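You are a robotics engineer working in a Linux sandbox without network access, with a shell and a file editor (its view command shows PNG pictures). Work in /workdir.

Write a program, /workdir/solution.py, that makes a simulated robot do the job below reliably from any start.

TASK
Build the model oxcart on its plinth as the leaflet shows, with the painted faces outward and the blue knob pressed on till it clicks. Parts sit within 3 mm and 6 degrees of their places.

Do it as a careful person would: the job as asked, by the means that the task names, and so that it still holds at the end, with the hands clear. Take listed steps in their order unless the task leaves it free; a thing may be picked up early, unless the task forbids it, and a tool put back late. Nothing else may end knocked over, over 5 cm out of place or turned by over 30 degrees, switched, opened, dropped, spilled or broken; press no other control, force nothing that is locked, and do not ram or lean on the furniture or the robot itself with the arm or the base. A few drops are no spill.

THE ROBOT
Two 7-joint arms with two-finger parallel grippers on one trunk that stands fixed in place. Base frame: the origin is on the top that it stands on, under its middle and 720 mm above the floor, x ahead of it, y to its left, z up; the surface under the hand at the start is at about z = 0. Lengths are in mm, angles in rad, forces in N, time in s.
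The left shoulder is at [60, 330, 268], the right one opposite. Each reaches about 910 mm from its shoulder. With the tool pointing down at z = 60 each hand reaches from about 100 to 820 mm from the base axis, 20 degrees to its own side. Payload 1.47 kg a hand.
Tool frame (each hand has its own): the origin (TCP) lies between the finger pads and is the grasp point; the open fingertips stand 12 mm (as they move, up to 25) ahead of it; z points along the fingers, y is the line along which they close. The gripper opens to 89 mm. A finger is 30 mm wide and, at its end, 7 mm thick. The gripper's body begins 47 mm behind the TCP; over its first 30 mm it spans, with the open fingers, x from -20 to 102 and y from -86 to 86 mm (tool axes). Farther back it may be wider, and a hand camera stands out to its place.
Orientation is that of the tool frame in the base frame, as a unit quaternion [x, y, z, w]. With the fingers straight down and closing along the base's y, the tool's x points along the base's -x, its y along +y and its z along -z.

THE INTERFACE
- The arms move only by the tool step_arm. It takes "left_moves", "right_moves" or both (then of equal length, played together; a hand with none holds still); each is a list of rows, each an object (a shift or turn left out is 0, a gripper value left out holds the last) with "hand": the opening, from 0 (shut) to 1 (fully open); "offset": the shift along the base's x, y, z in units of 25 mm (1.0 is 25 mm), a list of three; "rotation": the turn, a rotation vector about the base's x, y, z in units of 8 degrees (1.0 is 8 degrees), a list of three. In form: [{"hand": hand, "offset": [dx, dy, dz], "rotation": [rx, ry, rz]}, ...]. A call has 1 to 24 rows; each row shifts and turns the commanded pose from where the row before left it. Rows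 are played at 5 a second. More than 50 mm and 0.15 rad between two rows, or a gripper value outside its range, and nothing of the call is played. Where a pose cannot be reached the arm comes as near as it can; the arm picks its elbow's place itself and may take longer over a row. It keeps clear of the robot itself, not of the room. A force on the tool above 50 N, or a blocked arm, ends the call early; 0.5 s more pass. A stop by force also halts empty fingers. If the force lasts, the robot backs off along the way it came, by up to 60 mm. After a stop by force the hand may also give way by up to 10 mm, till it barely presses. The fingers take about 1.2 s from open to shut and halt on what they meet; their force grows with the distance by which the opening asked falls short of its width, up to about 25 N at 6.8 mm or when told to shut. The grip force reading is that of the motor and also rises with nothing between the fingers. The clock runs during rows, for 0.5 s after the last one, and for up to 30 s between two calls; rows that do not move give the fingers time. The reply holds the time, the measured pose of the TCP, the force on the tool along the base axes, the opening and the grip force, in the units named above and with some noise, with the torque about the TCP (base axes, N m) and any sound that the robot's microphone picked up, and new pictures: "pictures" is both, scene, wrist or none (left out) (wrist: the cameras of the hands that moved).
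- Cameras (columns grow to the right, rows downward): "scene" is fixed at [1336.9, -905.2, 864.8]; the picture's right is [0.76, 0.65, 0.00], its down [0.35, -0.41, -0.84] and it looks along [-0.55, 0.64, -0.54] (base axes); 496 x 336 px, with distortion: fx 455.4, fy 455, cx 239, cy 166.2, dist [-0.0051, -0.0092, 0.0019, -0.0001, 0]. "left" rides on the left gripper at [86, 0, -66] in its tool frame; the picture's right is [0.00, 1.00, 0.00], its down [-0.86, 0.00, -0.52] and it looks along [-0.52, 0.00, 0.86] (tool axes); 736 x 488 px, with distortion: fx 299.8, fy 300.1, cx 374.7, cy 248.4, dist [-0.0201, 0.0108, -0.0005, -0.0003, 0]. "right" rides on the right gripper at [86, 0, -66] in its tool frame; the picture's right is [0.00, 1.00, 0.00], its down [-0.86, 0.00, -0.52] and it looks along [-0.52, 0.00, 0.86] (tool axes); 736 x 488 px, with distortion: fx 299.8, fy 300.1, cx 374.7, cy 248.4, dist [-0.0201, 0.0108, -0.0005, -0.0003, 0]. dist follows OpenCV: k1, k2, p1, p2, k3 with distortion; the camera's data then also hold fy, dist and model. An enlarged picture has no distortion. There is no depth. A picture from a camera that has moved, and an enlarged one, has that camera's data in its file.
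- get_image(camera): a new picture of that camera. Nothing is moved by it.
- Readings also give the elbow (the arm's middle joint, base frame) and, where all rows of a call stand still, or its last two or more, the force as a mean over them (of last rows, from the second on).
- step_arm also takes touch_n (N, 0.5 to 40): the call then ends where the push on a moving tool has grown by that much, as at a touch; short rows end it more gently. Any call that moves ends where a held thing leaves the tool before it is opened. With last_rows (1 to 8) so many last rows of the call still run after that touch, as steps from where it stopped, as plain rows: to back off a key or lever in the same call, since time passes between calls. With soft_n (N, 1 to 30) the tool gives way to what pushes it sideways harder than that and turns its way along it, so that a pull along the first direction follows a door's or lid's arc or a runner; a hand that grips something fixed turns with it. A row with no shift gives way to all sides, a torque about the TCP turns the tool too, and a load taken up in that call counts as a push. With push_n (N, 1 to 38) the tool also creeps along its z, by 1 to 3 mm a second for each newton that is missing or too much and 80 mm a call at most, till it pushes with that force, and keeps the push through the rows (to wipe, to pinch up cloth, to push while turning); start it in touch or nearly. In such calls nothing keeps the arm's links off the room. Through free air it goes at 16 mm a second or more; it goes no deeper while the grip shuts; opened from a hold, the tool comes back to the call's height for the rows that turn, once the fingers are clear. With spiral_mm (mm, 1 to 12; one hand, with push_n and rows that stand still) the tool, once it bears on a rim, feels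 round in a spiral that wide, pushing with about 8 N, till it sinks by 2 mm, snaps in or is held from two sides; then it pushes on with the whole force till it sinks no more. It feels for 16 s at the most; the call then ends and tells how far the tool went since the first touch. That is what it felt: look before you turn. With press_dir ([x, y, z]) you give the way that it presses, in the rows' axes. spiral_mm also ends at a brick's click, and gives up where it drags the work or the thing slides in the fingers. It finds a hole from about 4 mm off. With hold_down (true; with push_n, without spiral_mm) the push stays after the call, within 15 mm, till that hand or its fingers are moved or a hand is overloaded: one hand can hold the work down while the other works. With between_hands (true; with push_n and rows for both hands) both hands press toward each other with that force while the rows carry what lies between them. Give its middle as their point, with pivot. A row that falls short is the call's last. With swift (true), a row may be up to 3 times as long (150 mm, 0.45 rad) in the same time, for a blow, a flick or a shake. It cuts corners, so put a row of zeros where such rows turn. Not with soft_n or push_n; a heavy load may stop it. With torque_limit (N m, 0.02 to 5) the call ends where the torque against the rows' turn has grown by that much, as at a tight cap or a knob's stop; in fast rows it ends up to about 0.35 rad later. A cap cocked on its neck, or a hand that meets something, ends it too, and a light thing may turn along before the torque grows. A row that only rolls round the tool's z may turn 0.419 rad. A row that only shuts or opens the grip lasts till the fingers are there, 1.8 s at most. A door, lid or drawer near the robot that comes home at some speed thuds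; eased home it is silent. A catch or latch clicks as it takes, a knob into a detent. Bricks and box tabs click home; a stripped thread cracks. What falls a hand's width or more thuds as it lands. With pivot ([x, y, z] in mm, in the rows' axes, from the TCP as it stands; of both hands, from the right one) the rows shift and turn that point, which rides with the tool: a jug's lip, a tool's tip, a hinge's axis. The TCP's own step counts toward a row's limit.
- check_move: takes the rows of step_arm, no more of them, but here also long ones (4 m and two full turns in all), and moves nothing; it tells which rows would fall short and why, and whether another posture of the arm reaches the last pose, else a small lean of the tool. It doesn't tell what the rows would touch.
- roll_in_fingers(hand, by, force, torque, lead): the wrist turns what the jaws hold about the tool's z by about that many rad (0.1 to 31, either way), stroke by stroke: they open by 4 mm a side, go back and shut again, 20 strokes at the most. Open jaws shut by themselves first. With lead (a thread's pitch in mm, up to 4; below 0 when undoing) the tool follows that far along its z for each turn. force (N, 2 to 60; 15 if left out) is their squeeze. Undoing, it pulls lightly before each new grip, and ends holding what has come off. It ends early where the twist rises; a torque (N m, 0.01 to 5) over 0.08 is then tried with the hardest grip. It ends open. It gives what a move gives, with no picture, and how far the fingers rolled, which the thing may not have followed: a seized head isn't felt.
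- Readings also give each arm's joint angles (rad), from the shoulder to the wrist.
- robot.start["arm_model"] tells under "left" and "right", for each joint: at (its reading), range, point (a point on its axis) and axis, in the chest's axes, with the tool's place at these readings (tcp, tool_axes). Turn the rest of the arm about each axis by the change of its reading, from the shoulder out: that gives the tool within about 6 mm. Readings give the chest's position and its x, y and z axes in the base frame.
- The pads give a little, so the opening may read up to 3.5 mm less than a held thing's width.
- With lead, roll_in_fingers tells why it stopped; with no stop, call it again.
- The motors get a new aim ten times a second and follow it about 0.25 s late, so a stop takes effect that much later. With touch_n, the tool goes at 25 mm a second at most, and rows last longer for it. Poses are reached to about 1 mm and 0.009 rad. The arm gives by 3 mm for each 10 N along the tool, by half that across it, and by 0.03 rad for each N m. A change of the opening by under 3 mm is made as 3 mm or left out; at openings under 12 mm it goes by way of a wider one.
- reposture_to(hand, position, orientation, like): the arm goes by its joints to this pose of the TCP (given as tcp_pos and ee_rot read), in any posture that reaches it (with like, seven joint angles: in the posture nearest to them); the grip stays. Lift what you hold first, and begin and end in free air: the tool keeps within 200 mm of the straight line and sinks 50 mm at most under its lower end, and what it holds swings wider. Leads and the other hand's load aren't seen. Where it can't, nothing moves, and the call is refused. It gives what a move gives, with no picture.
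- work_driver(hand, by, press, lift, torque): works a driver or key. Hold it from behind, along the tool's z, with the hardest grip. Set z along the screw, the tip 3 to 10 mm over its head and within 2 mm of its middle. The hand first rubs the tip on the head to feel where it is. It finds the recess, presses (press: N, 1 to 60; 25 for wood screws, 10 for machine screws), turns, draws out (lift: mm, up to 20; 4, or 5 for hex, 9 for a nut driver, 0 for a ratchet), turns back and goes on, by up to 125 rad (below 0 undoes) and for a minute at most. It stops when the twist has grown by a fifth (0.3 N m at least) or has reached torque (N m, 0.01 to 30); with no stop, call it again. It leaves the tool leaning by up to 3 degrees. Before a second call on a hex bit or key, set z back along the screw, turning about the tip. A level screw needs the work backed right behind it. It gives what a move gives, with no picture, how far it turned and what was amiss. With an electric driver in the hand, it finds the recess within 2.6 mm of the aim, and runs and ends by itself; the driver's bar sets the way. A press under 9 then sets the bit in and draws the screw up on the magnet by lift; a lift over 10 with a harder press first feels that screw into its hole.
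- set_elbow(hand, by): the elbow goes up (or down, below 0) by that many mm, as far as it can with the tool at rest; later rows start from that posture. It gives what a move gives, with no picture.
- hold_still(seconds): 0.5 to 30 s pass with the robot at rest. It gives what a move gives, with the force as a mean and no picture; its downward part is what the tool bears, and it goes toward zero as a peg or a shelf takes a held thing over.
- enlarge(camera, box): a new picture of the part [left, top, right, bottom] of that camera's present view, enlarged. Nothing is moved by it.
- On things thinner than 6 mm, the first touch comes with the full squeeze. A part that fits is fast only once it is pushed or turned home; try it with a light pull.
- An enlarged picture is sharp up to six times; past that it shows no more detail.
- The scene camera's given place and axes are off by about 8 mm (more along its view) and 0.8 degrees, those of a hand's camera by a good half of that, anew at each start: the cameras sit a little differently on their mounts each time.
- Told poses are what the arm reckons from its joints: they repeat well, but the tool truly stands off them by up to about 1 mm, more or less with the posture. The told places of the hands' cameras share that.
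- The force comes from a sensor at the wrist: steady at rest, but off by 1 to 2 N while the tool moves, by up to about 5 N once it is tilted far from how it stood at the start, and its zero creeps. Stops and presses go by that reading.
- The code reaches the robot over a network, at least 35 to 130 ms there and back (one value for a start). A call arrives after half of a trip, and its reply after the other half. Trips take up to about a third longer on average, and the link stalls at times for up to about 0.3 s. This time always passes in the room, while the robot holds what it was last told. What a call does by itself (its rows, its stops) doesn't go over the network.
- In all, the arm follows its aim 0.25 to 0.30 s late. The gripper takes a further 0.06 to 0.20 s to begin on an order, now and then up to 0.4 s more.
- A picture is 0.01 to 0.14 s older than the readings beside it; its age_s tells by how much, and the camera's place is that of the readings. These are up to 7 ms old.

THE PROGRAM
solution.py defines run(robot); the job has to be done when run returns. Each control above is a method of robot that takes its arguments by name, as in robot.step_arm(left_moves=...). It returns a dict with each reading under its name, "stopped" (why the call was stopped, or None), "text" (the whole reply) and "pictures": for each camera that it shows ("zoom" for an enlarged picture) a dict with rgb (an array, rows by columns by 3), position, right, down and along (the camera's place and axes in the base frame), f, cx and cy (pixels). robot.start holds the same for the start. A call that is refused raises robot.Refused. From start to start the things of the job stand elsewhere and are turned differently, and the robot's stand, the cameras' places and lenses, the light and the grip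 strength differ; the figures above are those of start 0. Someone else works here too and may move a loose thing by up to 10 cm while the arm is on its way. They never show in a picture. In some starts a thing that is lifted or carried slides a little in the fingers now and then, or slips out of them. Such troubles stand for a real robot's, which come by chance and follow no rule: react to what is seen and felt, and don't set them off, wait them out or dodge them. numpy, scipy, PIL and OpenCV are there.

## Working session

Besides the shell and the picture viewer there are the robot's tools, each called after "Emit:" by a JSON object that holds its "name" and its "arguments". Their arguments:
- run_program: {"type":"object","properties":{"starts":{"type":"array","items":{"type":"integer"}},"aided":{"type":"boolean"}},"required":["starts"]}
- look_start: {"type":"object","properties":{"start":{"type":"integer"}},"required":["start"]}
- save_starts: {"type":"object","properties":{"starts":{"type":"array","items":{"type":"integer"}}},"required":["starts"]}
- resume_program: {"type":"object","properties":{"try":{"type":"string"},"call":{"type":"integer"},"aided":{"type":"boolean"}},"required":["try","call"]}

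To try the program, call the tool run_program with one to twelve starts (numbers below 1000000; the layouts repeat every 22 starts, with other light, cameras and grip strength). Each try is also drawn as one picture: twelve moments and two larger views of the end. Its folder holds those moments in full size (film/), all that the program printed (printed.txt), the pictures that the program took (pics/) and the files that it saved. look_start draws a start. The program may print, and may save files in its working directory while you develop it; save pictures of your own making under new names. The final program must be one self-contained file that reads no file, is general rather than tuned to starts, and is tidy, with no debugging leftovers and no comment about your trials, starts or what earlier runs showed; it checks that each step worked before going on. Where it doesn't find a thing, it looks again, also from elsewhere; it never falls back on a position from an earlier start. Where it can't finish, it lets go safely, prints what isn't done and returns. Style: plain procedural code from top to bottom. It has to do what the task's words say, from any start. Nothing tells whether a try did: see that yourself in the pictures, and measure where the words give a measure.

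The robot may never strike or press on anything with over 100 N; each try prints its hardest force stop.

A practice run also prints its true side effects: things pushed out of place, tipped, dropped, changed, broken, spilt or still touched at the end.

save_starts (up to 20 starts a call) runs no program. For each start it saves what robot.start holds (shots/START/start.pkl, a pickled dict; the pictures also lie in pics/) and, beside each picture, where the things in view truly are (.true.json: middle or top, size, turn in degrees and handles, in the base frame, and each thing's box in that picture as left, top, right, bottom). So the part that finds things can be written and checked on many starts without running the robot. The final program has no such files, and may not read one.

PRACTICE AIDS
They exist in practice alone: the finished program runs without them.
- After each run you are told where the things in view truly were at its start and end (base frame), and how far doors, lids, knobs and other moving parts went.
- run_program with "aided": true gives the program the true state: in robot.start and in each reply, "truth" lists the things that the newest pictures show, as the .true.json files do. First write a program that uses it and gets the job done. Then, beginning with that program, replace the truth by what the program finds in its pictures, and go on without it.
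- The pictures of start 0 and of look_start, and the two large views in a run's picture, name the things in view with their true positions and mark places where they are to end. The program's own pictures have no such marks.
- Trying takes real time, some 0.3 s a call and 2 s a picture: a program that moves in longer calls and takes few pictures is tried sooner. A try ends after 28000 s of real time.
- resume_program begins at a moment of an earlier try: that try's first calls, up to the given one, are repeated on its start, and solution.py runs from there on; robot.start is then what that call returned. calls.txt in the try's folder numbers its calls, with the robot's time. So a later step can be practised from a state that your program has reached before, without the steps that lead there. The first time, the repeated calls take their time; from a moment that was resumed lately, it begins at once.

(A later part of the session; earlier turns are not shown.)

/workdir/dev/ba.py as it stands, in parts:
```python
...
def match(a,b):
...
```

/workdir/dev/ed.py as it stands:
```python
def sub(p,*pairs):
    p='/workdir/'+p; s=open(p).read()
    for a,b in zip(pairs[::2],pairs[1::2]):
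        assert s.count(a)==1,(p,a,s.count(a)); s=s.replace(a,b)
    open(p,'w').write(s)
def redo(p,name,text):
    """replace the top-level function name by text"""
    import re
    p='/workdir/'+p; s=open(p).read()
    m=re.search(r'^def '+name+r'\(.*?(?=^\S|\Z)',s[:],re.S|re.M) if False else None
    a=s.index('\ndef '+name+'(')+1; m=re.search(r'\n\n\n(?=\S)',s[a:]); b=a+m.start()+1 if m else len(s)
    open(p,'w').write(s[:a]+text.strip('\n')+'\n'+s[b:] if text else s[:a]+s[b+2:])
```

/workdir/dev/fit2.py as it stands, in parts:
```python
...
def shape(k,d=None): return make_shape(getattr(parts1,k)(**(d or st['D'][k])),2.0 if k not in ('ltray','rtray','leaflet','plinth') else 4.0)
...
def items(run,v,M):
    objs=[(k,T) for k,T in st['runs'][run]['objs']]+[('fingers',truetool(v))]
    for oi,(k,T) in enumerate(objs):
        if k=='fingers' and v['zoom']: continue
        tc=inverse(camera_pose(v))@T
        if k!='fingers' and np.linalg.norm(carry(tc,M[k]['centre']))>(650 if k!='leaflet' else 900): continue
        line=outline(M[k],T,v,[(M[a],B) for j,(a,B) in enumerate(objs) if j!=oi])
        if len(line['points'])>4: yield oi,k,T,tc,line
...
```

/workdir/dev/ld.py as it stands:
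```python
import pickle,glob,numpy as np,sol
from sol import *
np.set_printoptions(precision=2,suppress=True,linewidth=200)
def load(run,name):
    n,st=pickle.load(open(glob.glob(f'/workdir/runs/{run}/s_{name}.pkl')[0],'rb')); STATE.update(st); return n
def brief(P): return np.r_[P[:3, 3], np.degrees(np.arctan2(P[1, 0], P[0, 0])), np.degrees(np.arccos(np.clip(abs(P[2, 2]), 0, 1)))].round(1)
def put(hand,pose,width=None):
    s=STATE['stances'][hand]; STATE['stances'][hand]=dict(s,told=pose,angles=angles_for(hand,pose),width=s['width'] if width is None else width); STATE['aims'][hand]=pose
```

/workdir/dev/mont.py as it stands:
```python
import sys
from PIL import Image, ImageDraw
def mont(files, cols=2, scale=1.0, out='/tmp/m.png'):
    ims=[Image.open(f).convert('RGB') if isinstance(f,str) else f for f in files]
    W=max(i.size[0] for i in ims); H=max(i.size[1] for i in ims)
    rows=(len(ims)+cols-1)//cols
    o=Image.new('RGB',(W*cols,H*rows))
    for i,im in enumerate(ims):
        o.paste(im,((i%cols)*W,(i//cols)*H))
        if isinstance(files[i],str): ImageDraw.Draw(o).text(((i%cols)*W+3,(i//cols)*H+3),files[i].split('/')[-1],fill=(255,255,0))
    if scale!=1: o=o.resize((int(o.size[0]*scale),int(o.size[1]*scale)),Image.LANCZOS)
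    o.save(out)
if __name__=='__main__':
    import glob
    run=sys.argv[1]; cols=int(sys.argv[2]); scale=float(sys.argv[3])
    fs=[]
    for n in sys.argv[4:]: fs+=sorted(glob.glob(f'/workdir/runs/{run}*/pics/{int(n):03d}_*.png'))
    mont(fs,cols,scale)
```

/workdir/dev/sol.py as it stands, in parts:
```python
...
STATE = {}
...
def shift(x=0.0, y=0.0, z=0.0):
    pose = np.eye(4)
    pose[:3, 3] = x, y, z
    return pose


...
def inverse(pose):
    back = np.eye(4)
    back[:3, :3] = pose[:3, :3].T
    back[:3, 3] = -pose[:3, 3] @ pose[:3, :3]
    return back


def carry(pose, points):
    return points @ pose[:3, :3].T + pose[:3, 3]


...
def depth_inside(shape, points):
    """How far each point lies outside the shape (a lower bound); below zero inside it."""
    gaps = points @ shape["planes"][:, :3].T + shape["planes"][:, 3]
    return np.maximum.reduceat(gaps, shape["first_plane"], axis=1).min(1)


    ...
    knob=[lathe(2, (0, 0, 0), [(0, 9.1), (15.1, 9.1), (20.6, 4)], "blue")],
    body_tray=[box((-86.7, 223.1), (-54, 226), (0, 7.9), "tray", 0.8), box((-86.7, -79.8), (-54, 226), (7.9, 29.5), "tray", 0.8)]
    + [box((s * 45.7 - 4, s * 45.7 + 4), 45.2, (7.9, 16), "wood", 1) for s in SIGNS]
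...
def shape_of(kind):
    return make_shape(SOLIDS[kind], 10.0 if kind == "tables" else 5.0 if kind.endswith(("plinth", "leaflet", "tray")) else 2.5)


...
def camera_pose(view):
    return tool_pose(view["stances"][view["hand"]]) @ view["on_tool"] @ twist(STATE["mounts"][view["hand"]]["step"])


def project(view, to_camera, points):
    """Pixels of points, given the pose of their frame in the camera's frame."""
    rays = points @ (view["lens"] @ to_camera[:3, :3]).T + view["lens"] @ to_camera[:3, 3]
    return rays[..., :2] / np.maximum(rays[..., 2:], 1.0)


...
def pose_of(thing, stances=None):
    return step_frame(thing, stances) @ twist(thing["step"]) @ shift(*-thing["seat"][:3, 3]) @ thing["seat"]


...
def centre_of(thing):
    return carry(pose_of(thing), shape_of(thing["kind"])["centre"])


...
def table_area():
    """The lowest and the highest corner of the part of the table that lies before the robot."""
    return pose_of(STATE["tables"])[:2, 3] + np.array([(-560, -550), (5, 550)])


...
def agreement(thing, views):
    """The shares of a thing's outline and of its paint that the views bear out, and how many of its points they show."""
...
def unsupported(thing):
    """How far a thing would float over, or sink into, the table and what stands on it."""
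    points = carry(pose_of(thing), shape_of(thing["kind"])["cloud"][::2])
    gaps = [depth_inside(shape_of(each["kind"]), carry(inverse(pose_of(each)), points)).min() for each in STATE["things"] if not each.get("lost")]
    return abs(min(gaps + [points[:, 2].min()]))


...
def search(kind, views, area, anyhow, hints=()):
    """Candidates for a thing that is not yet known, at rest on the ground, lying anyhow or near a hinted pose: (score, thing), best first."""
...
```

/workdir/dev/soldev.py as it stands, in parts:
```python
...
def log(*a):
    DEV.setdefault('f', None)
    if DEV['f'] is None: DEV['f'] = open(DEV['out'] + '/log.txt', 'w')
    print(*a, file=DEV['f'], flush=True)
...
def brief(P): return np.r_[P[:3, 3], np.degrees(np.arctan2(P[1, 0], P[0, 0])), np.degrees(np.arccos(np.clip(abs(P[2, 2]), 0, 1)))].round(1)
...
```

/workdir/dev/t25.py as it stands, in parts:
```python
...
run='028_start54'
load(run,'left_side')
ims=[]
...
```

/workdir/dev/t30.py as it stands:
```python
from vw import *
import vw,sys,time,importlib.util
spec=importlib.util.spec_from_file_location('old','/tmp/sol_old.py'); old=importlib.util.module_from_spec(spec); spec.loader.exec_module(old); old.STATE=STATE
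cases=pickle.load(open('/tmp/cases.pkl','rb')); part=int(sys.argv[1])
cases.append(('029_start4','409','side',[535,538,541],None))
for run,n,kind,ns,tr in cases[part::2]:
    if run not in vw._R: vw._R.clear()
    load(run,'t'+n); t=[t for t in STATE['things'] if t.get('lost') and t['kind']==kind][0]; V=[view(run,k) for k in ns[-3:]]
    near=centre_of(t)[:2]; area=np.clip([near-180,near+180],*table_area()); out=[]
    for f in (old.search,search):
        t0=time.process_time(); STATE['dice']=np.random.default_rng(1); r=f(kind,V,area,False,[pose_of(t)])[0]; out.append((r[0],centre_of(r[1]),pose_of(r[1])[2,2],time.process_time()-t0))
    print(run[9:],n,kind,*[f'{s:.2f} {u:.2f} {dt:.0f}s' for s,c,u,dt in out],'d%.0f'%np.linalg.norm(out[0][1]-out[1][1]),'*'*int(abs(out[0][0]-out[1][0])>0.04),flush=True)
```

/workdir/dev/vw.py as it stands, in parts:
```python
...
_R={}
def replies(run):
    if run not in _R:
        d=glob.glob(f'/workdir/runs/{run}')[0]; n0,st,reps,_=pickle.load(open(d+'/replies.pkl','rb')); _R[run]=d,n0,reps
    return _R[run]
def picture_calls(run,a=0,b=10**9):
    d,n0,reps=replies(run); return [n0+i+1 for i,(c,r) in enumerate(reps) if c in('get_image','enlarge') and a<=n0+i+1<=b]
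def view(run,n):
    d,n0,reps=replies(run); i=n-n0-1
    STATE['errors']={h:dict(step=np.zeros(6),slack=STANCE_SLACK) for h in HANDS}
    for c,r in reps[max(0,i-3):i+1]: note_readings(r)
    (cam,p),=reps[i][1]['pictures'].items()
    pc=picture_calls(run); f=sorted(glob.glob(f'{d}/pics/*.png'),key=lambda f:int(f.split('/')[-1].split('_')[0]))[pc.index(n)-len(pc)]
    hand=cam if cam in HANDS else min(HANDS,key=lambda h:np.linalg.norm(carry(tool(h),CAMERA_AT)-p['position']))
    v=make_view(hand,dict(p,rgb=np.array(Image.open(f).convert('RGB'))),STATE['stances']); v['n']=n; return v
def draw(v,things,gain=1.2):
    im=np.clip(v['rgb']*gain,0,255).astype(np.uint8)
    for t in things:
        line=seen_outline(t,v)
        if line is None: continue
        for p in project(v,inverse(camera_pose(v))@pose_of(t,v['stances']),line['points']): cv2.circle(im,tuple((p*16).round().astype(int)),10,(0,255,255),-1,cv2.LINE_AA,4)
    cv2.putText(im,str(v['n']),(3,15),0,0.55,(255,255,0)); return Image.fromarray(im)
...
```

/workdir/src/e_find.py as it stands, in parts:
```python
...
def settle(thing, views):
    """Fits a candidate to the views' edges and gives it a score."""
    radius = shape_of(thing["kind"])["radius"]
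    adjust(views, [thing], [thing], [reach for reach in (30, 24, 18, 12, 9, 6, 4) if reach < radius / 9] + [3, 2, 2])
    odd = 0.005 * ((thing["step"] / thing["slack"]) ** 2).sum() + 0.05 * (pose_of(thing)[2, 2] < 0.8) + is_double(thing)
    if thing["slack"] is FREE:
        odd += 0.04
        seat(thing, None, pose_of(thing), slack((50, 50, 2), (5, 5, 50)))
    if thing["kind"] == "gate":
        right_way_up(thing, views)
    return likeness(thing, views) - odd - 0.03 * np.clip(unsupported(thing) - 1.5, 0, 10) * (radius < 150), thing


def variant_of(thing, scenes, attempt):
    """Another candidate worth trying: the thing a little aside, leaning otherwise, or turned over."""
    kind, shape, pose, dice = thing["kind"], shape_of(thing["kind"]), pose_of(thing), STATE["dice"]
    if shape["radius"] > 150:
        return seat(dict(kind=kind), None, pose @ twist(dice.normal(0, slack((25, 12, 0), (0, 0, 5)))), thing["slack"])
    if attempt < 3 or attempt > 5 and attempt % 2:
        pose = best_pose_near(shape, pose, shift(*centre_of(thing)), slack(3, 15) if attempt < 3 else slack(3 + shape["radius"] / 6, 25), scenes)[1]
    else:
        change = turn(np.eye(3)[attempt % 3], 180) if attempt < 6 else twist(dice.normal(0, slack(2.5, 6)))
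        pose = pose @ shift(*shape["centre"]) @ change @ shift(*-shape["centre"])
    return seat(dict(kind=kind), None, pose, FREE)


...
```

```bash
cd /workdir/dev; cat > t31.py <<'E'
from vw import *
import vw
from mont import mont
cases=pickle.load(open('/tmp/cases.pkl','rb')); ims=[]
for run,n,kind,ns,tr in cases:
    if kind!='gate' or n not in('545','635','588'): continue
    if run not in vw._R: vw._R.clear()
    load(run,'t'+n); t=[t for t in STATE['things'] if t.get('lost') and t['kind']==kind][0]; V=[view(run,k) for k in ns[-3:]]
    near=centre_of(t)[:2]; area=np.clip([near-180,near+180],*table_area()); STATE['dice']=np.random.default_rng(1)
    f=search(kind,V,area,False,[pose_of(t)]); s,g=f[0]; print(run,n,[round(s,2) for s,_ in f[:12]],centre_of(g),np.array(agreement(g,V)),unsupported(g),[(t['centre'],t['tilt']) for k,t in tr.items() if 'gate' in k])
    for v in V:
        c=project(v,inverse(camera_pose(v)),centre_of(g)).astype(int); ims.append(draw(v,[g]).crop((c[0]-70,c[1]-70,c[0]+70,c[1]+70)))
mont(ims,5,2)
E
./py t31.py
```

```text
029_start13 545 [np.float64(0.26), np.float64(0.26), np.float64(0.26), np.float64(0.25), np.float64(0.25), np.float64(0.25), np.float64(0.24), np.float64(0.24), np.float64(0.23), np.float64(0.23), np.float64(0.23), np.float64(0.23)] [515.45 253.3   10.17] [  0.78   0.64 242.  ] 5.730307349226036 [([513.0, 380.0, 37.0], 0)]
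029_start16 588 [np.float64(0.11), np.float64(0.1), np.float64(0.1), np.float64(0.1), np.float64(0.09), np.float64(0.08), np.float64(0.07), np.float64(0.07), np.float64(0.06), np.float64(0.06), np.float64(0.06), np.float64(0.05)] [473.19 324.81  34.2 ] [  0.45   0.4  236.  ] 2.840995040902669 [([475.0, 319.0, 21.0], 90)]
029_start4 635 [np.float64(0.31), np.float64(0.29), np.float64(0.29), np.float64(0.29), np.float64(0.28), np.float64(0.28), np.float64(0.28), np.float64(0.28), np.float64(0.28), np.float64(0.28), np.float64(0.28), np.float64(0.27)] [519.68 118.45  12.21] [  0.76   0.64 273.  ] 2.851864303883076 [([522.0, 123.0, 15.0], 87)]
```

View /tmp/m.png

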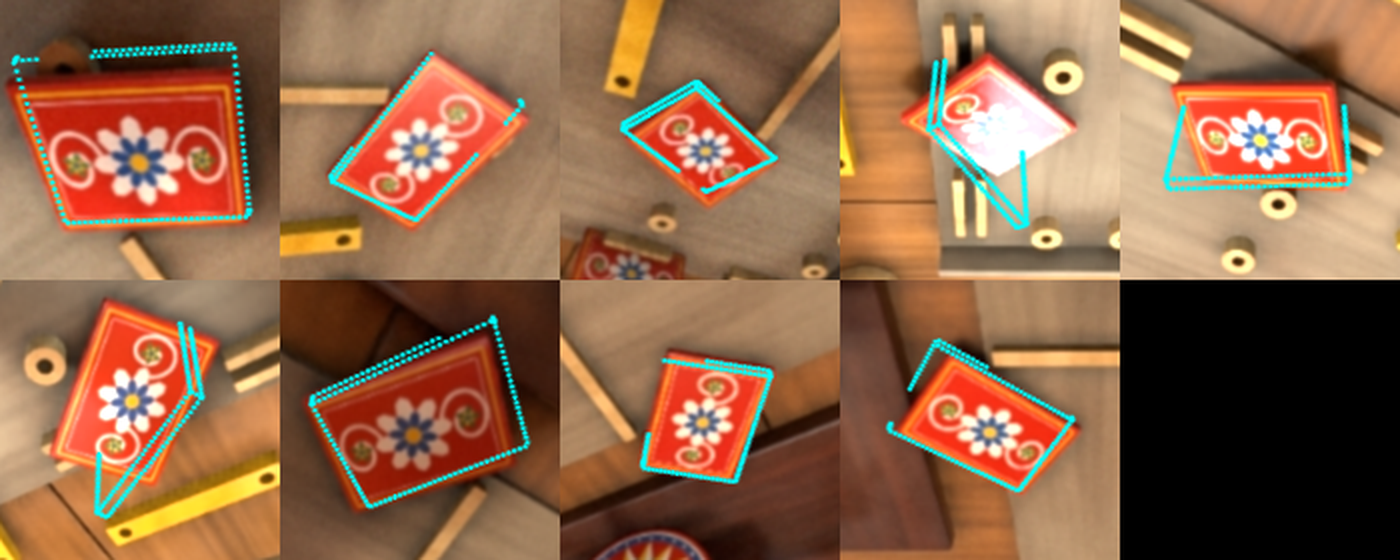

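```bash
cd /workdir/dev; cat > /tmp/e.py <<'E'
from ed import *
redo('src/e_find.py','unsupported','''
def gap_under(thing):
    """How far a thing would float over the table and what stands on it; below zero where it would sink in."""
    points = carry(pose_of(thing), shape_of(thing["kind"])["cloud"][::2])
    gaps = [depth_inside(shape_of(each["kind"]), carry(inverse(pose_of(each)), points)).min() for each in STATE["things"] if not each.get("lost")]
    return min(gaps + [points[:, 2].min()])
''')
sub('src/e_find.py','np.clip(unsupported(thing) - 1.5','np.clip(abs(gap_under(thing)) - 1.5',
'''        pose = pose @ shift(*shape["centre"]) @ change''','''        pose = shift(0, 0, -gap_under(thing)) @ pose @ shift(*shape["centre"]) @ change''')
E
PYTHONPATH=. python /tmp/e.py; python build.py;  (./py t30.py 0 > /tmp/a0.txt 2>&1 &) ; ./py t30.py 1 > /tmp/a1.txt 2>&1; sleep 20; cat /tmp/a0.txt /tmp/a1.txt | grep '\*\|gate\|Err'
```

```text
1 458 side 0.54 0.09 3s 0.64 0.09 3s d5 *
1 753 bar 0.53 -0.97 2s 0.70 -0.02 2s d0 *
16 588 gate 0.16 1.00 4s 0.11 1.00 4s d2 *
16 768 gate 0.41 0.13 2s 0.47 0.13 2s d0 *
2 580 gate 0.47 1.00 2s 0.58 1.00 2s d0 *
1 824 bar 0.47 -0.98 3s 0.68 0.02 3s d1 *
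13 545 gate 0.28 0.37 4s 0.26 0.03 3s d5 
16 674 gate 0.30 -0.02 3s 0.43 -0.02 2s d1 *
4 635 gate 0.39 0.06 3s 0.37 0.04 3s d4 
4 409 side 0.42 0.90 5s 0.27 0.92 6s d2 *
```

```bash
cd /workdir/dev; cat lg; grep -n "^== floor" -A75 ../runs/028_start54/log.txt | cut -c1-250 | sed -n 18,62p
```

```text
#!/bin/bash
# lg RUN from to [width]: log lines between two calls, without holds
awk -v a=$2 -v b=$3 '/^   [0-9]+ /{n=$1} n>=a&&n<=b' /workdir/runs/$1/log.txt | grep -v -E '^   [0-9]+ hold' | sed -E 's/([0-9])\.([] ])/\1\2/g; s/ +/ /g; s/\[ /[/g; s/ \]/]/g; s/touch_n=/t/' | cut -c1-${4:-170}
299-   287 step12 touch_n=12 l[620.1 266.   67.   89.8   0.3] w16.0 F[-0.3  0.3 -0.1] 
300-   288 step19 touch_n=3 l[620.2 266.3  36.   89.9   0.3] w16.0 F[-0.2  0.   0.6] TOUCH
301-   289 step1 l[620.3 266.3  35.9  89.9   0.3] w33.9 F[-0.2  0.3  0.1] 
302-   290 hold l[620.3 266.3  36.   89.9   0.3] w33.9 F[-0.2  0.2 -0. ] 
303-   291 step6 touch_n=12 l[619.8 266.6  91.7  89.9   0.3] w33.9 F[-0.2  0.   0. ] 
304-   292 step1 l[619.7 266.6  91.3  89.9   0.3] w0.0 F[-0.3  0.1 -0.1] 
305-   293 hold l[619.7 266.6  91.3  89.9   0.3] w0.0 F[-0.3  0.1 -0.1] 
306-   294 step2 l[619.4 266.  124.6  89.9   0.3] w0.0 F[-0.1  0.  -0.4] 
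307-   295 repo l[468.6 129.2 124.4 -90.    0.4] w0.0 F[-0.4  0.5 -0.1] 
308-   296 step1 touch_n=12 l[468.6 129.1  94.4 -89.8   0.2] w0.0 F[-0.5  0.4 -0.1] 
309-   297 hold l[468.7 129.   94.9 -89.8   0.4] w0.0 F[-0.4  0.2  0. ] 
310-  fit [298] floor[-0.6  0.4 -0.2  0.1  0.1  0. ][  0.99   0.46 470.  ]
311-   299 step4 touch_n=12 l[469.3 128.8  53.7 -89.8   0.4] w0.0 F[-0.3  0.5  0. ] 
312-   300 step9 touch_n=3 l[468.8 129.1  50.3 -89.8   0.2] w0.0 F[ 0.  -0.1  0.3] TOUCH
313-   301 step1 l[468.9 129.   50.2 -89.8   0.3] w0.0 F[-2.8  1.2  6.2] 
314-   302 step9 l[494.5 128.3  49.5 -89.8   0.4] w0.0 F[-1.4  0.4  4.7] 
315-   303 step4 l[493.5 129.3  95.2 -89.8   0.2] w0.0 F[-0.5  0.2 -0.2] 
316-   304 hold l[493.8 129.2  95.5 -89.8   0.2] w0.0 F[-0.4  0.1  0. ] 
317-  fit [305] floor[ 0.7 -0.1 -0.1 -0.  -0.1 -0.6][  0.99   0.44 472.  ]
318-   306 step1 l[493.4 128.5 123.8 -89.8   0.4] w0.0 F[-0.1  0.7 -0.5] 
319-   307 repo l[329.5 479.2 300.6 -89.8   0.5] w0.0 F[-0.5  0.3 -0.4] 
320-   308 step1 r[ 330.  -480.   300.2   90.     0.2] w0.0 F[ 0.2 -0.3 -0.2] 
321-   309 hold r[ 330.  -480.   300.2   90.     0.2] w0.0 F[ 0.2 -0.3 -0.3] 
322-   310 repo r[375.8 130.3 124.4  89.3   3.1] w0.0 F[ 0.2 -0.1  0. ] 
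323-   311 step2 touch_n=12 r[375.  130.7  84.4  89.5   3.1] w0.0 F[ 0.   0.1 -0.8] 
324-   312 repo l[547.8 127.8 123.7 -90.8   3.1] w0.0 F[-0.2  0.1 -0.4] 
325-   313 step2 touch_n=12 l[547.8 128.4  84.7 -90.6   3. ] w0.0 F[-0.3  0.1 -0.1] 
326-   314 hold l[547.4 128.5  84.5 -90.6   2.9] w0.0 F[-0.4  0.2 -0.2] 
327-   316 hold l[547.4 128.5  84.4 -90.6   3. ] w0.0 F[-0.4  0.2 -0.2] 
328-  fit [315, 317] floor[ 0.5 -0.1  0.5 -0.1 -0.1 -0. ][  0.99   0.59 920.  ]
329-   318 step3 touch_n=12 l[547.9 128.2  61.5 -90.6   3. ] w0.0 F[-0.5  0.3 -0.1] r[375.  130.4  60.1  89.4   3.1] w0.0 F[-0.1 -0.2 -0.5] 
330-   319 step9 touch_n=5 l[548.1 128.1  45.5 -90.6   3. ] w0.0 F[-0.2  0.1 -0.1] r[374.9 130.5  43.9  89.4   3.1] w0.0 F[-0.1 -0.1  0. ] 
331-   320 hold l[548.1 128.1  45.6 -90.6   2.9] w0.0 F[-0.2  0.1 -0.1] r[375.1 130.7  44.3  89.4   3.1] w0.0 F[ 0.  -0.2  0.1] 
332-   321 hold l[548.1 128.1  45.6 -90.7   3. ] w0.0 F[-0.3  0.2 -0.1] r[375.  130.7  44.3  89.4   3.1] w0.0 F[-0.  -0.2  0.1] 
333-   322 step3 l[545.4 128.7  44.7 -90.7   3. ] w0.0 F[ 0.   0.3 -0.2] r[377.1 130.1  44.5  89.4   3.1] w0.0 F[ 0.2 -0.1 -0.4] 
334-   323 hold l[545.7 128.7  44.9 -90.7   3. ] w0.0 F[-0.3  0.3 -0. ] r[377.  130.1  44.5  89.4   3.1] w0.0 F[ 0.3 -0.1 -0.2] 
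335-   324 step3 l[543.8 128.8  45.4 -90.6   2.8] w0.0 F[1.6 0.2 0.4] r[379.  130.9  44.2  89.5   3.1] w0.0 F[-1.2 -0.4 -0.1] 
336-   325 hold l[543.9 128.8  45.5 -90.6   2.8] w0.0 F[1.9 0.6 0.8] r[376.8 130.5  43.9  89.5   2.7] w0.0 F[-1.7 -0.4 -0.2] 
337-   326 step3 l[542.9 128.4  45.9 -90.6   2.6] w0.0 F[ 4.5 -0.4 -0.5] r[378.9 131.5  44.1  89.7   2.7] w0.0 F[-5.3  0.2 -0.4]  heard: thud, thud
338-   327 hold l[542.9 128.4  45.9 -90.6   2.6] w0.0 F[ 4.5 -0.4 -0.3] r[378.8 131.5  44.1  89.7   2.7] w0.0 F[-5.2  0.2 -0.4] 
339-   328 step3 l[542.8 128.3  47.6 -90.5   2.3] w0.0 F[ 7.9 -0.5 -0.2] r[379.2 131.9  44.   89.8   2.5] w0.0 F[-8.8 -0.2  0.6] 
340-   329 hold l[542.8 128.3  47.6 -90.5   2.3] w0.0 F[ 7.8 -0.6 -0.2] r[379.2 131.9  44.   89.8   2.5] w0.0 F[-8.9 -0.1  0.6] 
341-   330 step2 l[542.5 128.6  48.  -90.5   2.2] w0.0 F[ 9.1 -0.5 -0.1] r[379.1 132.1  44.   90.    2.4] w0.0 F[-10.4   0.1   1. ] 
342-   331 hold l[542.5 128.6  48.  -90.5   2.2] w0.0 F[ 9.  -0.6 -0.2] r[379.2 132.1  44.   90.    2.4] w0.0 F[-10.5  -0.    1.2] 
343-   332 step1 l[542.4 128.8  47.9 -90.3   2. ] w0.0 F[10.3 -0.6 -0.1] r[379.3 132.4  44.   90.    2.4] w0.0 F[-11.7  -0.5   1.9] 
```

```bash
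cd /workdir/dev; cat > /tmp/k.py <<'E'
import glob,re,numpy as np
for f in sorted(glob.glob('/workdir/runs/02[4-9]*/log.txt')):
    L=open(f).read().split('\n'); rows=[]; on=False
    for l in L:
        if l.startswith('== floor'): on=True
        elif l.startswith('=='): on=False
        m=re.match(r'   (\d+) (\w+).* l\[(.*?)\] w0.0 F\[(.*?)\] r\[(.*?)\] w0.0 F\[(.*?)\](.*)',l)
        if on and m: rows.append((int(m[1]),m[2],*[np.array(m[k].split(),float) for k in (3,4,5,6)],m[7]))
    rows=[r for r in rows if r[4][2]<50]
    if not rows: continue
    kick=max([max(np.abs(a[2][:3]-b[2][:3]).max(),np.abs(a[4][:3]-b[4][:3]).max()) for a,b in zip(rows,rows[1:]) if b[1]=='hold' and b[0]==a[0]+1])
    print(f.split('/')[3][:3],f.split('/')[3][9:],'n',len(rows),'kick %.1f'%kick,'dz %.1f %.1f'%(rows[-1][2][2]-rows[1][2][2],rows[-1][4][2]-rows[1][4][2]),'F %.0f'%rows[-1][3][0],''.join(r[6].strip() for r in rows)[:30],end=' | ')
E
python /tmp/k.py; ls ../runs/028_start54/ | grep -v '^o0\|^s_' ; tail -30 ../runs/028_start54/printed.txt | cut -c1-300
```

```text
024 11 n 17 kick 0.3 dz 3.2 -0.4 F 13  | 024 12 n 17 kick 0.5 dz 3.1 -0.8 F 12  | 024 15 n 15 kick 0.3 dz 3.2 -0.2 F 11  | 024 16 n 15 kick 0.2 dz 3.3 -0.1 F 12  | 024 17 n 15 kick 0.3 dz 2.5 -0.3 F 11  | 024 18 n 17 kick 0.4 dz 2.3 -0.2 F 12  | 024 20 n 17 kick 0.3 dz 3.1 -0.2 F 12  | 024 21 n 17 kick 0.2 dz 3.3 -0.4 F 11  | 024 29 n 17 kick 0.4 dz 3.1 -0.8 F 13  | 024 31 n 15 kick 0.3 dz 3.1 -0.5 F 11  | 024 41 n 17 kick 0.5 dz 3.9 -0.3 F 13  | 024 8 n 15 kick 0.4 dz 2.0 -0.6 F 11  | 028 44 n 15 kick 0.5 dz 2.7 -0.2 F 11  | 028 45 n 17 kick 0.6 dz 2.6 -0.5 F 12  | 028 46 n 15 kick 1.0 dz 3.6 -0.4 F 13  | 028 47 n 17 kick 0.4 dz 3.2 -0.5 F 12  | 028 48 n 17 kick 0.4 dz 2.6 -0.3 F 13  | 028 49 n 15 kick 0.2 dz 2.4 -0.1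 F 13  | 028 50 n 17 kick 0.5 dz 3.7 -0.4 F 12  | 028 53 n 17 kick 0.4 dz 2.5 -0.1 F 11  | 028 54 n 15 kick 2.2 dz 2.3 -0.3 F 11 heard: thud, thud | 028 56 n 17 kick 0.4 dz 4.5 -0.3 F 11  | 028 57 n 17 kick 0.4 dz 2.9 -0.4 F 12  | 028 58 n 15 kick 0.2 dz 3.3 -0.4 F 12  | 029 0 n 15 kick 1.3 dz 2.4 0.0 F 11  | 029 1 n 13 kick 0.3 dz 3.4 -0.2 F 11  | 029 11 n 15 kick 0.3 dz 3.0 -0.5 F 12  | 029 13 n 17 kick 0.5 dz 3.9 -0.4 F 13  | 029 15 n 15 kick 0.4 dz 3.7 -0.5 F 11  | 029 16 n 15 kick 0.2 dz 2.9 -0.3 F 12  | 029 2 n 15 kick 0.3 dz 3.8 -0.3 F 11  | 029 20 n 15 kick 0.5 dz 2.4 -0.3 F 13  | 029 21 n 17 kick 0.3 dz 3.1 0.3 F 12  | 029 4 n 15 kick 0.8 dz 2.4 -0.3 F 12  | calls.txt
film
film.png
log.txt
pics
printed.txt
replies.pkl
solution.py
built 11 calls 874 cpu 350 286:put bar 547:sack is not where it was 616:sack is not where it was 741:ck is nowhere to be seen
```

```bash
cd /workdir/dev; cat > /tmp/k.py <<'E'
import glob,re,numpy as np
for f in ['028_start46','029_start0','029_start4','028_start45']:
    L=open(f'/workdir/runs/{f}/log.txt').read().split('\n'); rows=[]; on=False
    for l in L:
        if l.startswith('== floor'): on=True
        elif l.startswith('=='): on=False
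        m=re.match(r'   (\d+) (\w+).* l\[(.*?)\] w0.0 F\[(.*?)\] r\[(.*?)\] w0.0 F\[(.*?)\](.*)',l)
        if on and m: rows.append((int(m[1]),m[2],*[np.array(m[k].split(),float) for k in (3,4,5,6)],m[7]))
    print(f)
    for r in [r for r in rows if r[4][2]<50][2:11]: print(r[0],r[1],r[2][[0,2,4]],r[3][0],r[4][[0,2,4]],r[5][0])
E
python /tmp/k.py; cat > /tmp/k2.py <<'E'
from vw import *
run='028_start54'; d,n0,reps=replies(run)
for n in range(322,328):
    r=reps[n-n0-1][1]; print(n,r['clock'],r['right_joint angles'],r['right_torque'],r.get('heard'))
load(run,'floor'); print([(t['kind'],brief(pose_of(t))) for t in STATE['things'] if t['kind'] in('sack','body_tray','floor','bar','plinth','yoke')])
load(run,'left_side'); print([(t['kind'],brief(pose_of(t))) for t in STATE['things'] if t['kind'] in('sack','body_tray','floor','bar','plinth','yoke')])
E
./py /tmp/k2.py
```

```text
028_start46
333 hold [535.5  44.5   3.2] 0.7 [363.1  45.5   2.6] -0.2
334 step3 [533.6  45.1   3.2] 0.8 [365.6  45.3   2.6] -0.2
335 hold [532.6  45.    3.2] 1.0 [365.4  45.3   2.6] -0.1
336 step3 [531.3  44.8   3.2] 2.7 [367.1  45.6   2.4] -1.7
337 hold [531.4  44.8   3.2] 3.3 [367.5  45.6   2.4] -2.3
338 step3 [530.6  45.9   2.9] 6.4 [367.5  45.5   2.5] -5.5
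339 hold [530.6  45.9   2.9] 6.4 [367.5  45.5   2.5] -5.4
340 step3 [530.8  46.9   2.7] 8.8 [367.8  45.2   2.3] -8.3
341 hold [530.8  46.9   2.5] 8.7 [367.8  45.2   2.3] -8.3
029_start0
470 hold [556.8  45.2   2.9] 0.2 [384.4  45.3   2.8] 0.2
471 step3 [555.5  45.1   2.9] 0.1 [387.4  45.4   2.8] -0.4
472 hold [554.2  45.2   2.9] 0.2 [387.3  45.4   2.8] -0.4
473 step3 [553.1  45.4   2.9] 1.7 [388.6  45.4   2.8] -2.1
474 hold [553.2  45.4   2.9] 2.3 [388.9  45.4   2.8] -2.6
475 step3 [552.3  45.9   2.6] 4.9 [388.5  45.3   2.7] -5.2
476 hold [552.3  45.9   2.6] 4.9 [388.5  45.3   2.7] -5.2
477 step3 [551.7  47.2   2.2] 9.6 [388.5  45.3   2.6] -9.0
478 hold [551.7  47.2   2.2] 9.7 [388.5  45.3   2.6] -9.2
029_start4
305 hold [546.6  45.3   3.2] 0.3 [373.9  45.1   2.9] -0.7
306 step3 [544.3  44.9   3.2] 0.1 [376.5  45.3   2.9] -0.7
307 hold [544.3  44.8   3.2] 0.1 [376.4  45.2   2.9] -0.8
308 step3 [542.9  45.1   3.1] 1.8 [377.9  45.2   2.9] -2.2
309 hold [542.7  45.1   3.1] 2.2 [377.8  45.1   2.7] -2.7
310 step3 [542.4  46.    2.9] 5.0 [378.3  45.1   2.7] -5.7
311 hold [542.4  46.    2.8] 5.1 [378.3  45.1   2.6] -5.6
312 step3 [541.9  46.8   2.5] 8.8 [378.2  45.    2.4] -8.6
313 hold [541.8  46.8   2.5] 8.8 [378.2  45.    2.4] -8.7
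028_start45
302 hold [545.5  44.5   3.2] -0.3 [373.3  44.8   3.1] 0.1
303 step3 [543.1  44.5   3.2] -0.2 [375.4  44.7   3.1] 0.0
304 hold [543.2  44.5   3.2] -0.3 [375.5  44.7   3.1] 0.1
305 step3 [541.3  44.8   3. ] 1.7 [376.7  44.6   2.9] -1.4
306 hold [541.2  44.6   3. ] 2.2 [376.8  44.6   2.9] -2.0
307 step3 [540.9  45.2   2.7] 5.5 [377.2  44.5   2.8] -5.2
308 hold [540.8  45.2   2.7] 5.6 [377.2  44.5   2.8] -5.1
309 step3 [540.6  47.    2.4] 8.8 [377.4  44.4   2.5] -8.5
310 hold [540.6  47.    2.4] 9.0 [377.4  44.4   2.5] -8.5
322 564.4 [0.988, 0.524, -0.009, 1.897, -0.065, 0.693, -0.531] [0.02, 0.03, -0.01] None
323 565.6 [0.988, 0.524, -0.009, 1.899, -0.065, 0.693, -0.531] [0.02, 0.05, -0.01] None
324 566.8 [0.986, 0.529, -0.009, 1.89, -0.065, 0.696, -0.534] [0.05, 0.04, -0.01] None
325 568.0 [0.984, 0.527, -0.005, 1.892, -0.063, 0.7, -0.536] [0.36, -0.71, 0.02] None
326 569.3 [0.983, 0.532, -0.005, 1.885, -0.061, 0.702, -0.543] [0.1, 0.06, 0.04] thud, thud
327 570.4 [0.981, 0.532, -0.005, 1.885, -0.061, 0.702, -0.543] [0.11, 0.04, 0.04] None
[('body_tray', array([437.6, 128.4,  -0.6,  -0. ,   0.1])), ('floor', array([437.8, 129.4,  15.2,  -0. ,   0.2])), ('plinth', array([477.4, -85. ,   0. ,   0.9,   0.2])), ('yoke', array([589.5, 436.9,  -0.7,  80.7,   0.5])), ('bar', array([646.5,  60.2,   0.1, -88.2,   0.3])), ('bar', array([551.9, 154.3,   7.9,  -0. ,   0.4])), ('sack', array([652.1, 154.2,   7.6, 120.9,   0.3])), ('sack', array([456.1, 432.5,  -0.7,  68.8,   0.6]))]
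[('body_tray', array([437.6, 128.4,  -0.6,  -0. ,   0.1])), ('floor', array([426.2, -86.3,  82.6,   1.3,   0.1])), ('plinth', array([476.4, -85.1,  -0. ,   1. ,   0. ])), ('yoke', array([589.5, 436.9,  -0.7,  80.7,   0.5])), ('bar', array([646.5,  60.2,   0.1, -88.2,   0.3])), ('bar', array([620.1, 267.4,   7.7,  -0.1,   0.3])), ('sack', array([652.1, 154.2,   7.6, 120.9,   0.3])), ('sack', array([456.1, 432.5,  -0.7,  68.8,   0.6]))]
```

```bash
cd /workdir/dev; cat > t32.py <<'E'
from vw import *
from mont import mont
import vw
ims=[]
for run,n,kind in (('029_start2',1045,'knob'),('029_start5',419,'pin')):
    vw._R.clear(); load(run,f't{n}'); t=[t for t in STATE['things'] if t.get('lost')][0]; t['lost']=False
    print(brief(pose_of(t)),(inverse(pose_of(STATE['built']['plinth']))@pose_of(t))[:3,3])
    for k in picture_calls(run,n,n+20)[:3]:
        v=view(run,k); c=project(v,inverse(camera_pose(v)),centre_of(t)).astype(int); ims.append(draw(v,[t]).crop((c[0]-110,c[1]-90,c[0]+110,c[1]+90)))
mont(ims,6,1.15)
E
./py t32.py; cat dry.py fake.py | head -90; ls /tmp/drop | head -40
```

```text
[ 629.2 -155.5    9.2  -44.9   89.1] [147.49 -83.76   9.4 ]
[ 349.7 -183.7    5.5   66.    89.9] [-124.53 -119.22    5.46]
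"""dry run of the planning with a kinematic robot and perfect sight.  dry.py RUN [from_step] [drop=kind,n]"""
import sys,os,pickle,glob,time,copy,numpy as np
import soldev as S
from soldev import *
from scipy.spatial.transform import Rotation as R
S.DEV['draw']=False
NOTES=[]
def note(s):
    if s[:28] not in [n[:28] for n in NOTES[-6:]]: NOTES.append(s)
    log('  NOTE',s)
class Fake:
    class Refused(Exception): pass
    def __init__(s):
        s.r=dict(text='',stopped=None)
        for h in HANDS:
            st=STATE['stances'][h]; s.r.update({h+'_width':st['width'],h+'_ft_force':[0,0,0]}); s.put(h,st['told'],st['angles'])
    def pose(s,h):
        T=shift(*s.r[h+'_tcp_pos']); T[:3,:3]=R.from_quat(s.r[h+'_ee_rot']).as_matrix(); return T
    def put(s,h,T,q):
        s.r[h+'_tcp_pos']=list(T[:3,3]); s.r[h+'_ee_rot']=list(R.from_matrix(T[:3,:3]).as_quat()); s.r[h+'_joint angles']=list(q)
    def check(s,h,T,around,part):
        loads=loads_of(h)[:None if part else 1]
        g=min(gap_to(around['cloud'],sh,T@pl,1) for sh,pl in loads)
        if g<-1.5 and not DEV.get('loose'): note(f"HIT {DEV.get('step')} {h} call {DEV['n']} gap {g:.1f} at {brief(T)}")
    def step_arm(s,**k):
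        r=dict(s.r)
        for h in HANDS:
            rows=k.get(h+'_moves',[]); around=rows and surroundings(h)
            for i,row in enumerate(rows):
                T=s.pose(h); T[:3,3]+=25*np.array(row.get('offset',[0,0,0])); T[:3,:3]=R.from_rotvec(np.radians(8)*np.array(row.get('rotation',[0,0,0]))).as_matrix()@T[:3,:3]
                q=np.array(s.r[h+'_joint angles']); a=angles_for(h,T,q)
                if a is None: note(f"NOIK {DEV.get('step')} {h} call {DEV['n']} {brief(T)}"); a=q
                s.put(h,T,a)
                if 'hand' in row: s.r[h+'_width']=row['hand']*88.8 or DEV.get('w',0)
                elif i%3==0 or i==len(rows)-1: s.check(h,T,around,np.linalg.norm(row['offset'])*25>8.5)
                if k.get('touch_n')==3 and held_by(h) and DEV.get('putting'):
                    t=held_by(h)[0]; c=carry(T@inverse(STATE['stances'][h]['told'])@pose_of(t),shape_of(t['kind'])['corners'])
                    if c[:,2].min()<ground_level(c.mean(0))+0.8: return dict(s.r,stopped="row's line")
        return dict(s.r)
    def reposture_to(s,hand,position,orientation,like):
        T=shift(*position); T[:3,:3]=R.from_quat(orientation).as_matrix(); s.put(hand,T,like); return dict(s.r)
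    def hold_still(s,seconds): return dict(s.r,heard='snap' if len(steps_left())==0 else None)
def s_look(hand,spot=None):
    return dict(hand=hand,stances=dict(STATE['stances']),on_tool=shift(*CAMERA_AT),n=DEV['n'])
S.look=s_look; S.refit=lambda *a:None; S.make_sure_of=lambda *a:1.; S.adjust=lambda *a:None; S.likeness=lambda *a:1.; S.agreement=lambda *a:(1.,1.,100); S.floor_forces=lambda z:(13,0)
S.find_again=lambda t:t.update(lost=False); S.snapshot=lambda n:None
def wrap(name,before=None,after=None):
    f=getattr(S,name)
    def g(*a,**k):
        before and before(*a,**k)
        try: return f(*a,**k)
        finally: after and after(*a,**k)
    setattr(S,name,g)
def counted(plan):
    DEV['w']=plan['width']-0.7; DEV.setdefault('takes',[]).append(f"{plan['thing']['kind'][:4]}{'>' if 'meeting' in plan else ':'}{plan['hand'][0]}{plan['cost']:.0f}")
wrap('take',counted,lambda p:DEV.update(w=0))
wrap('let_go',lambda h,*a:DEV.update(last_t=held_by(h)[0]),lambda *a:DEV['last_t'].update(step=np.zeros(6)))
wrap('put_down',lambda h:DEV.update(putting=True),lambda h:DEV.update(putting=False))
for n in ('press_knob','lay_floor'): wrap(n,lambda *a:DEV.update(loose=True),lambda *a:DEV.update(loose=False))
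def start(run,snap='chassis',out='/tmp/dry'):
    n,st=pickle.load(open(f'/workdir/runs/{run}/s_{snap}.pkl' if '/' not in run else run,'rb')); STATE.clear(); STATE.update(st); STATE.setdefault('shaken',False)
    for h in HANDS: STATE['errors'][h]['step']=np.zeros(6); STATE['aims'][h]=STATE['stances'][h]['told']
    STATE['robot']=Fake(); os.makedirs(out,exist_ok=True); DEV.update(out=out,f=None,n=0,troubles=[],takes=[],t0=time.process_time(),step=None,replies=[]); NOTES.clear()
def save(f): pickle.dump((DEV['n'],{k:v for k,v in STATE.items() if k!='robot'}),open(f,'wb'))
def report(tag,end):
    print(tag,end,'calls',DEV['n'],'cpu %.0f'%(time.process_time()-DEV['t0']),' '.join(DEV['takes']),'|',*DEV['troubles'][:6],'|',*NOTES[:4],flush=True)
if __name__=='__main__':
    for run in sys.argv[1:]:
        out='/tmp/dry/'+run.split('start')[1]; start(run,out=out)
        S.snapshot=lambda n:save(f"{out}/s_{n.replace(' ','_')}.pkl")
        try: S.build_cart(); S.stand_clear(); end='OK'
        except (Trouble,SystemExit) as e: end='FAIL '+DEV['step']
        report(run,end)
"""kinematic stand-in robot for dry runs of the motion code"""
import os; os.system('python /workdir/dev/build.py')
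import soldev as S, pickle, numpy as np
from scipy.spatial.transform import Rotation as R
class Fake:
    class Refused(Exception): pass
    def __init__(s,i):
        s.start=pickle.load(open(f'/workdir/shots/{i}/start.pkl','rb')); s.r={k:v for k,v in s.start.items()}; s.r['text']=''
    def pose(s,h):
        T=S.shift(*s.r[h+'_tcp_pos']); T[:3,:3]=R.from_quat(s.r[h+'_ee_rot']).as_matrix(); return T
    def put(s,h,T,q):
        s.r[h+'_tcp_pos']=list(T[:3,3]); s.r[h+'_ee_rot']=list(R.from_matrix(T[:3,:3]).as_quat())
        a=S.angles_for(h,T,np.array(q)); 
        if a is None: print('NO IK',h,T[:3,3])
        else: s.r[h+'_joint angles']=list(a)
    def step_arm(s,**k):
        for h in S.HANDS:
0
1
10
11
12
13
14
15
16
17
18
19
2
20
21
22
23
24
25
26
27
28
29
3
4
5
6
7
8
9
```

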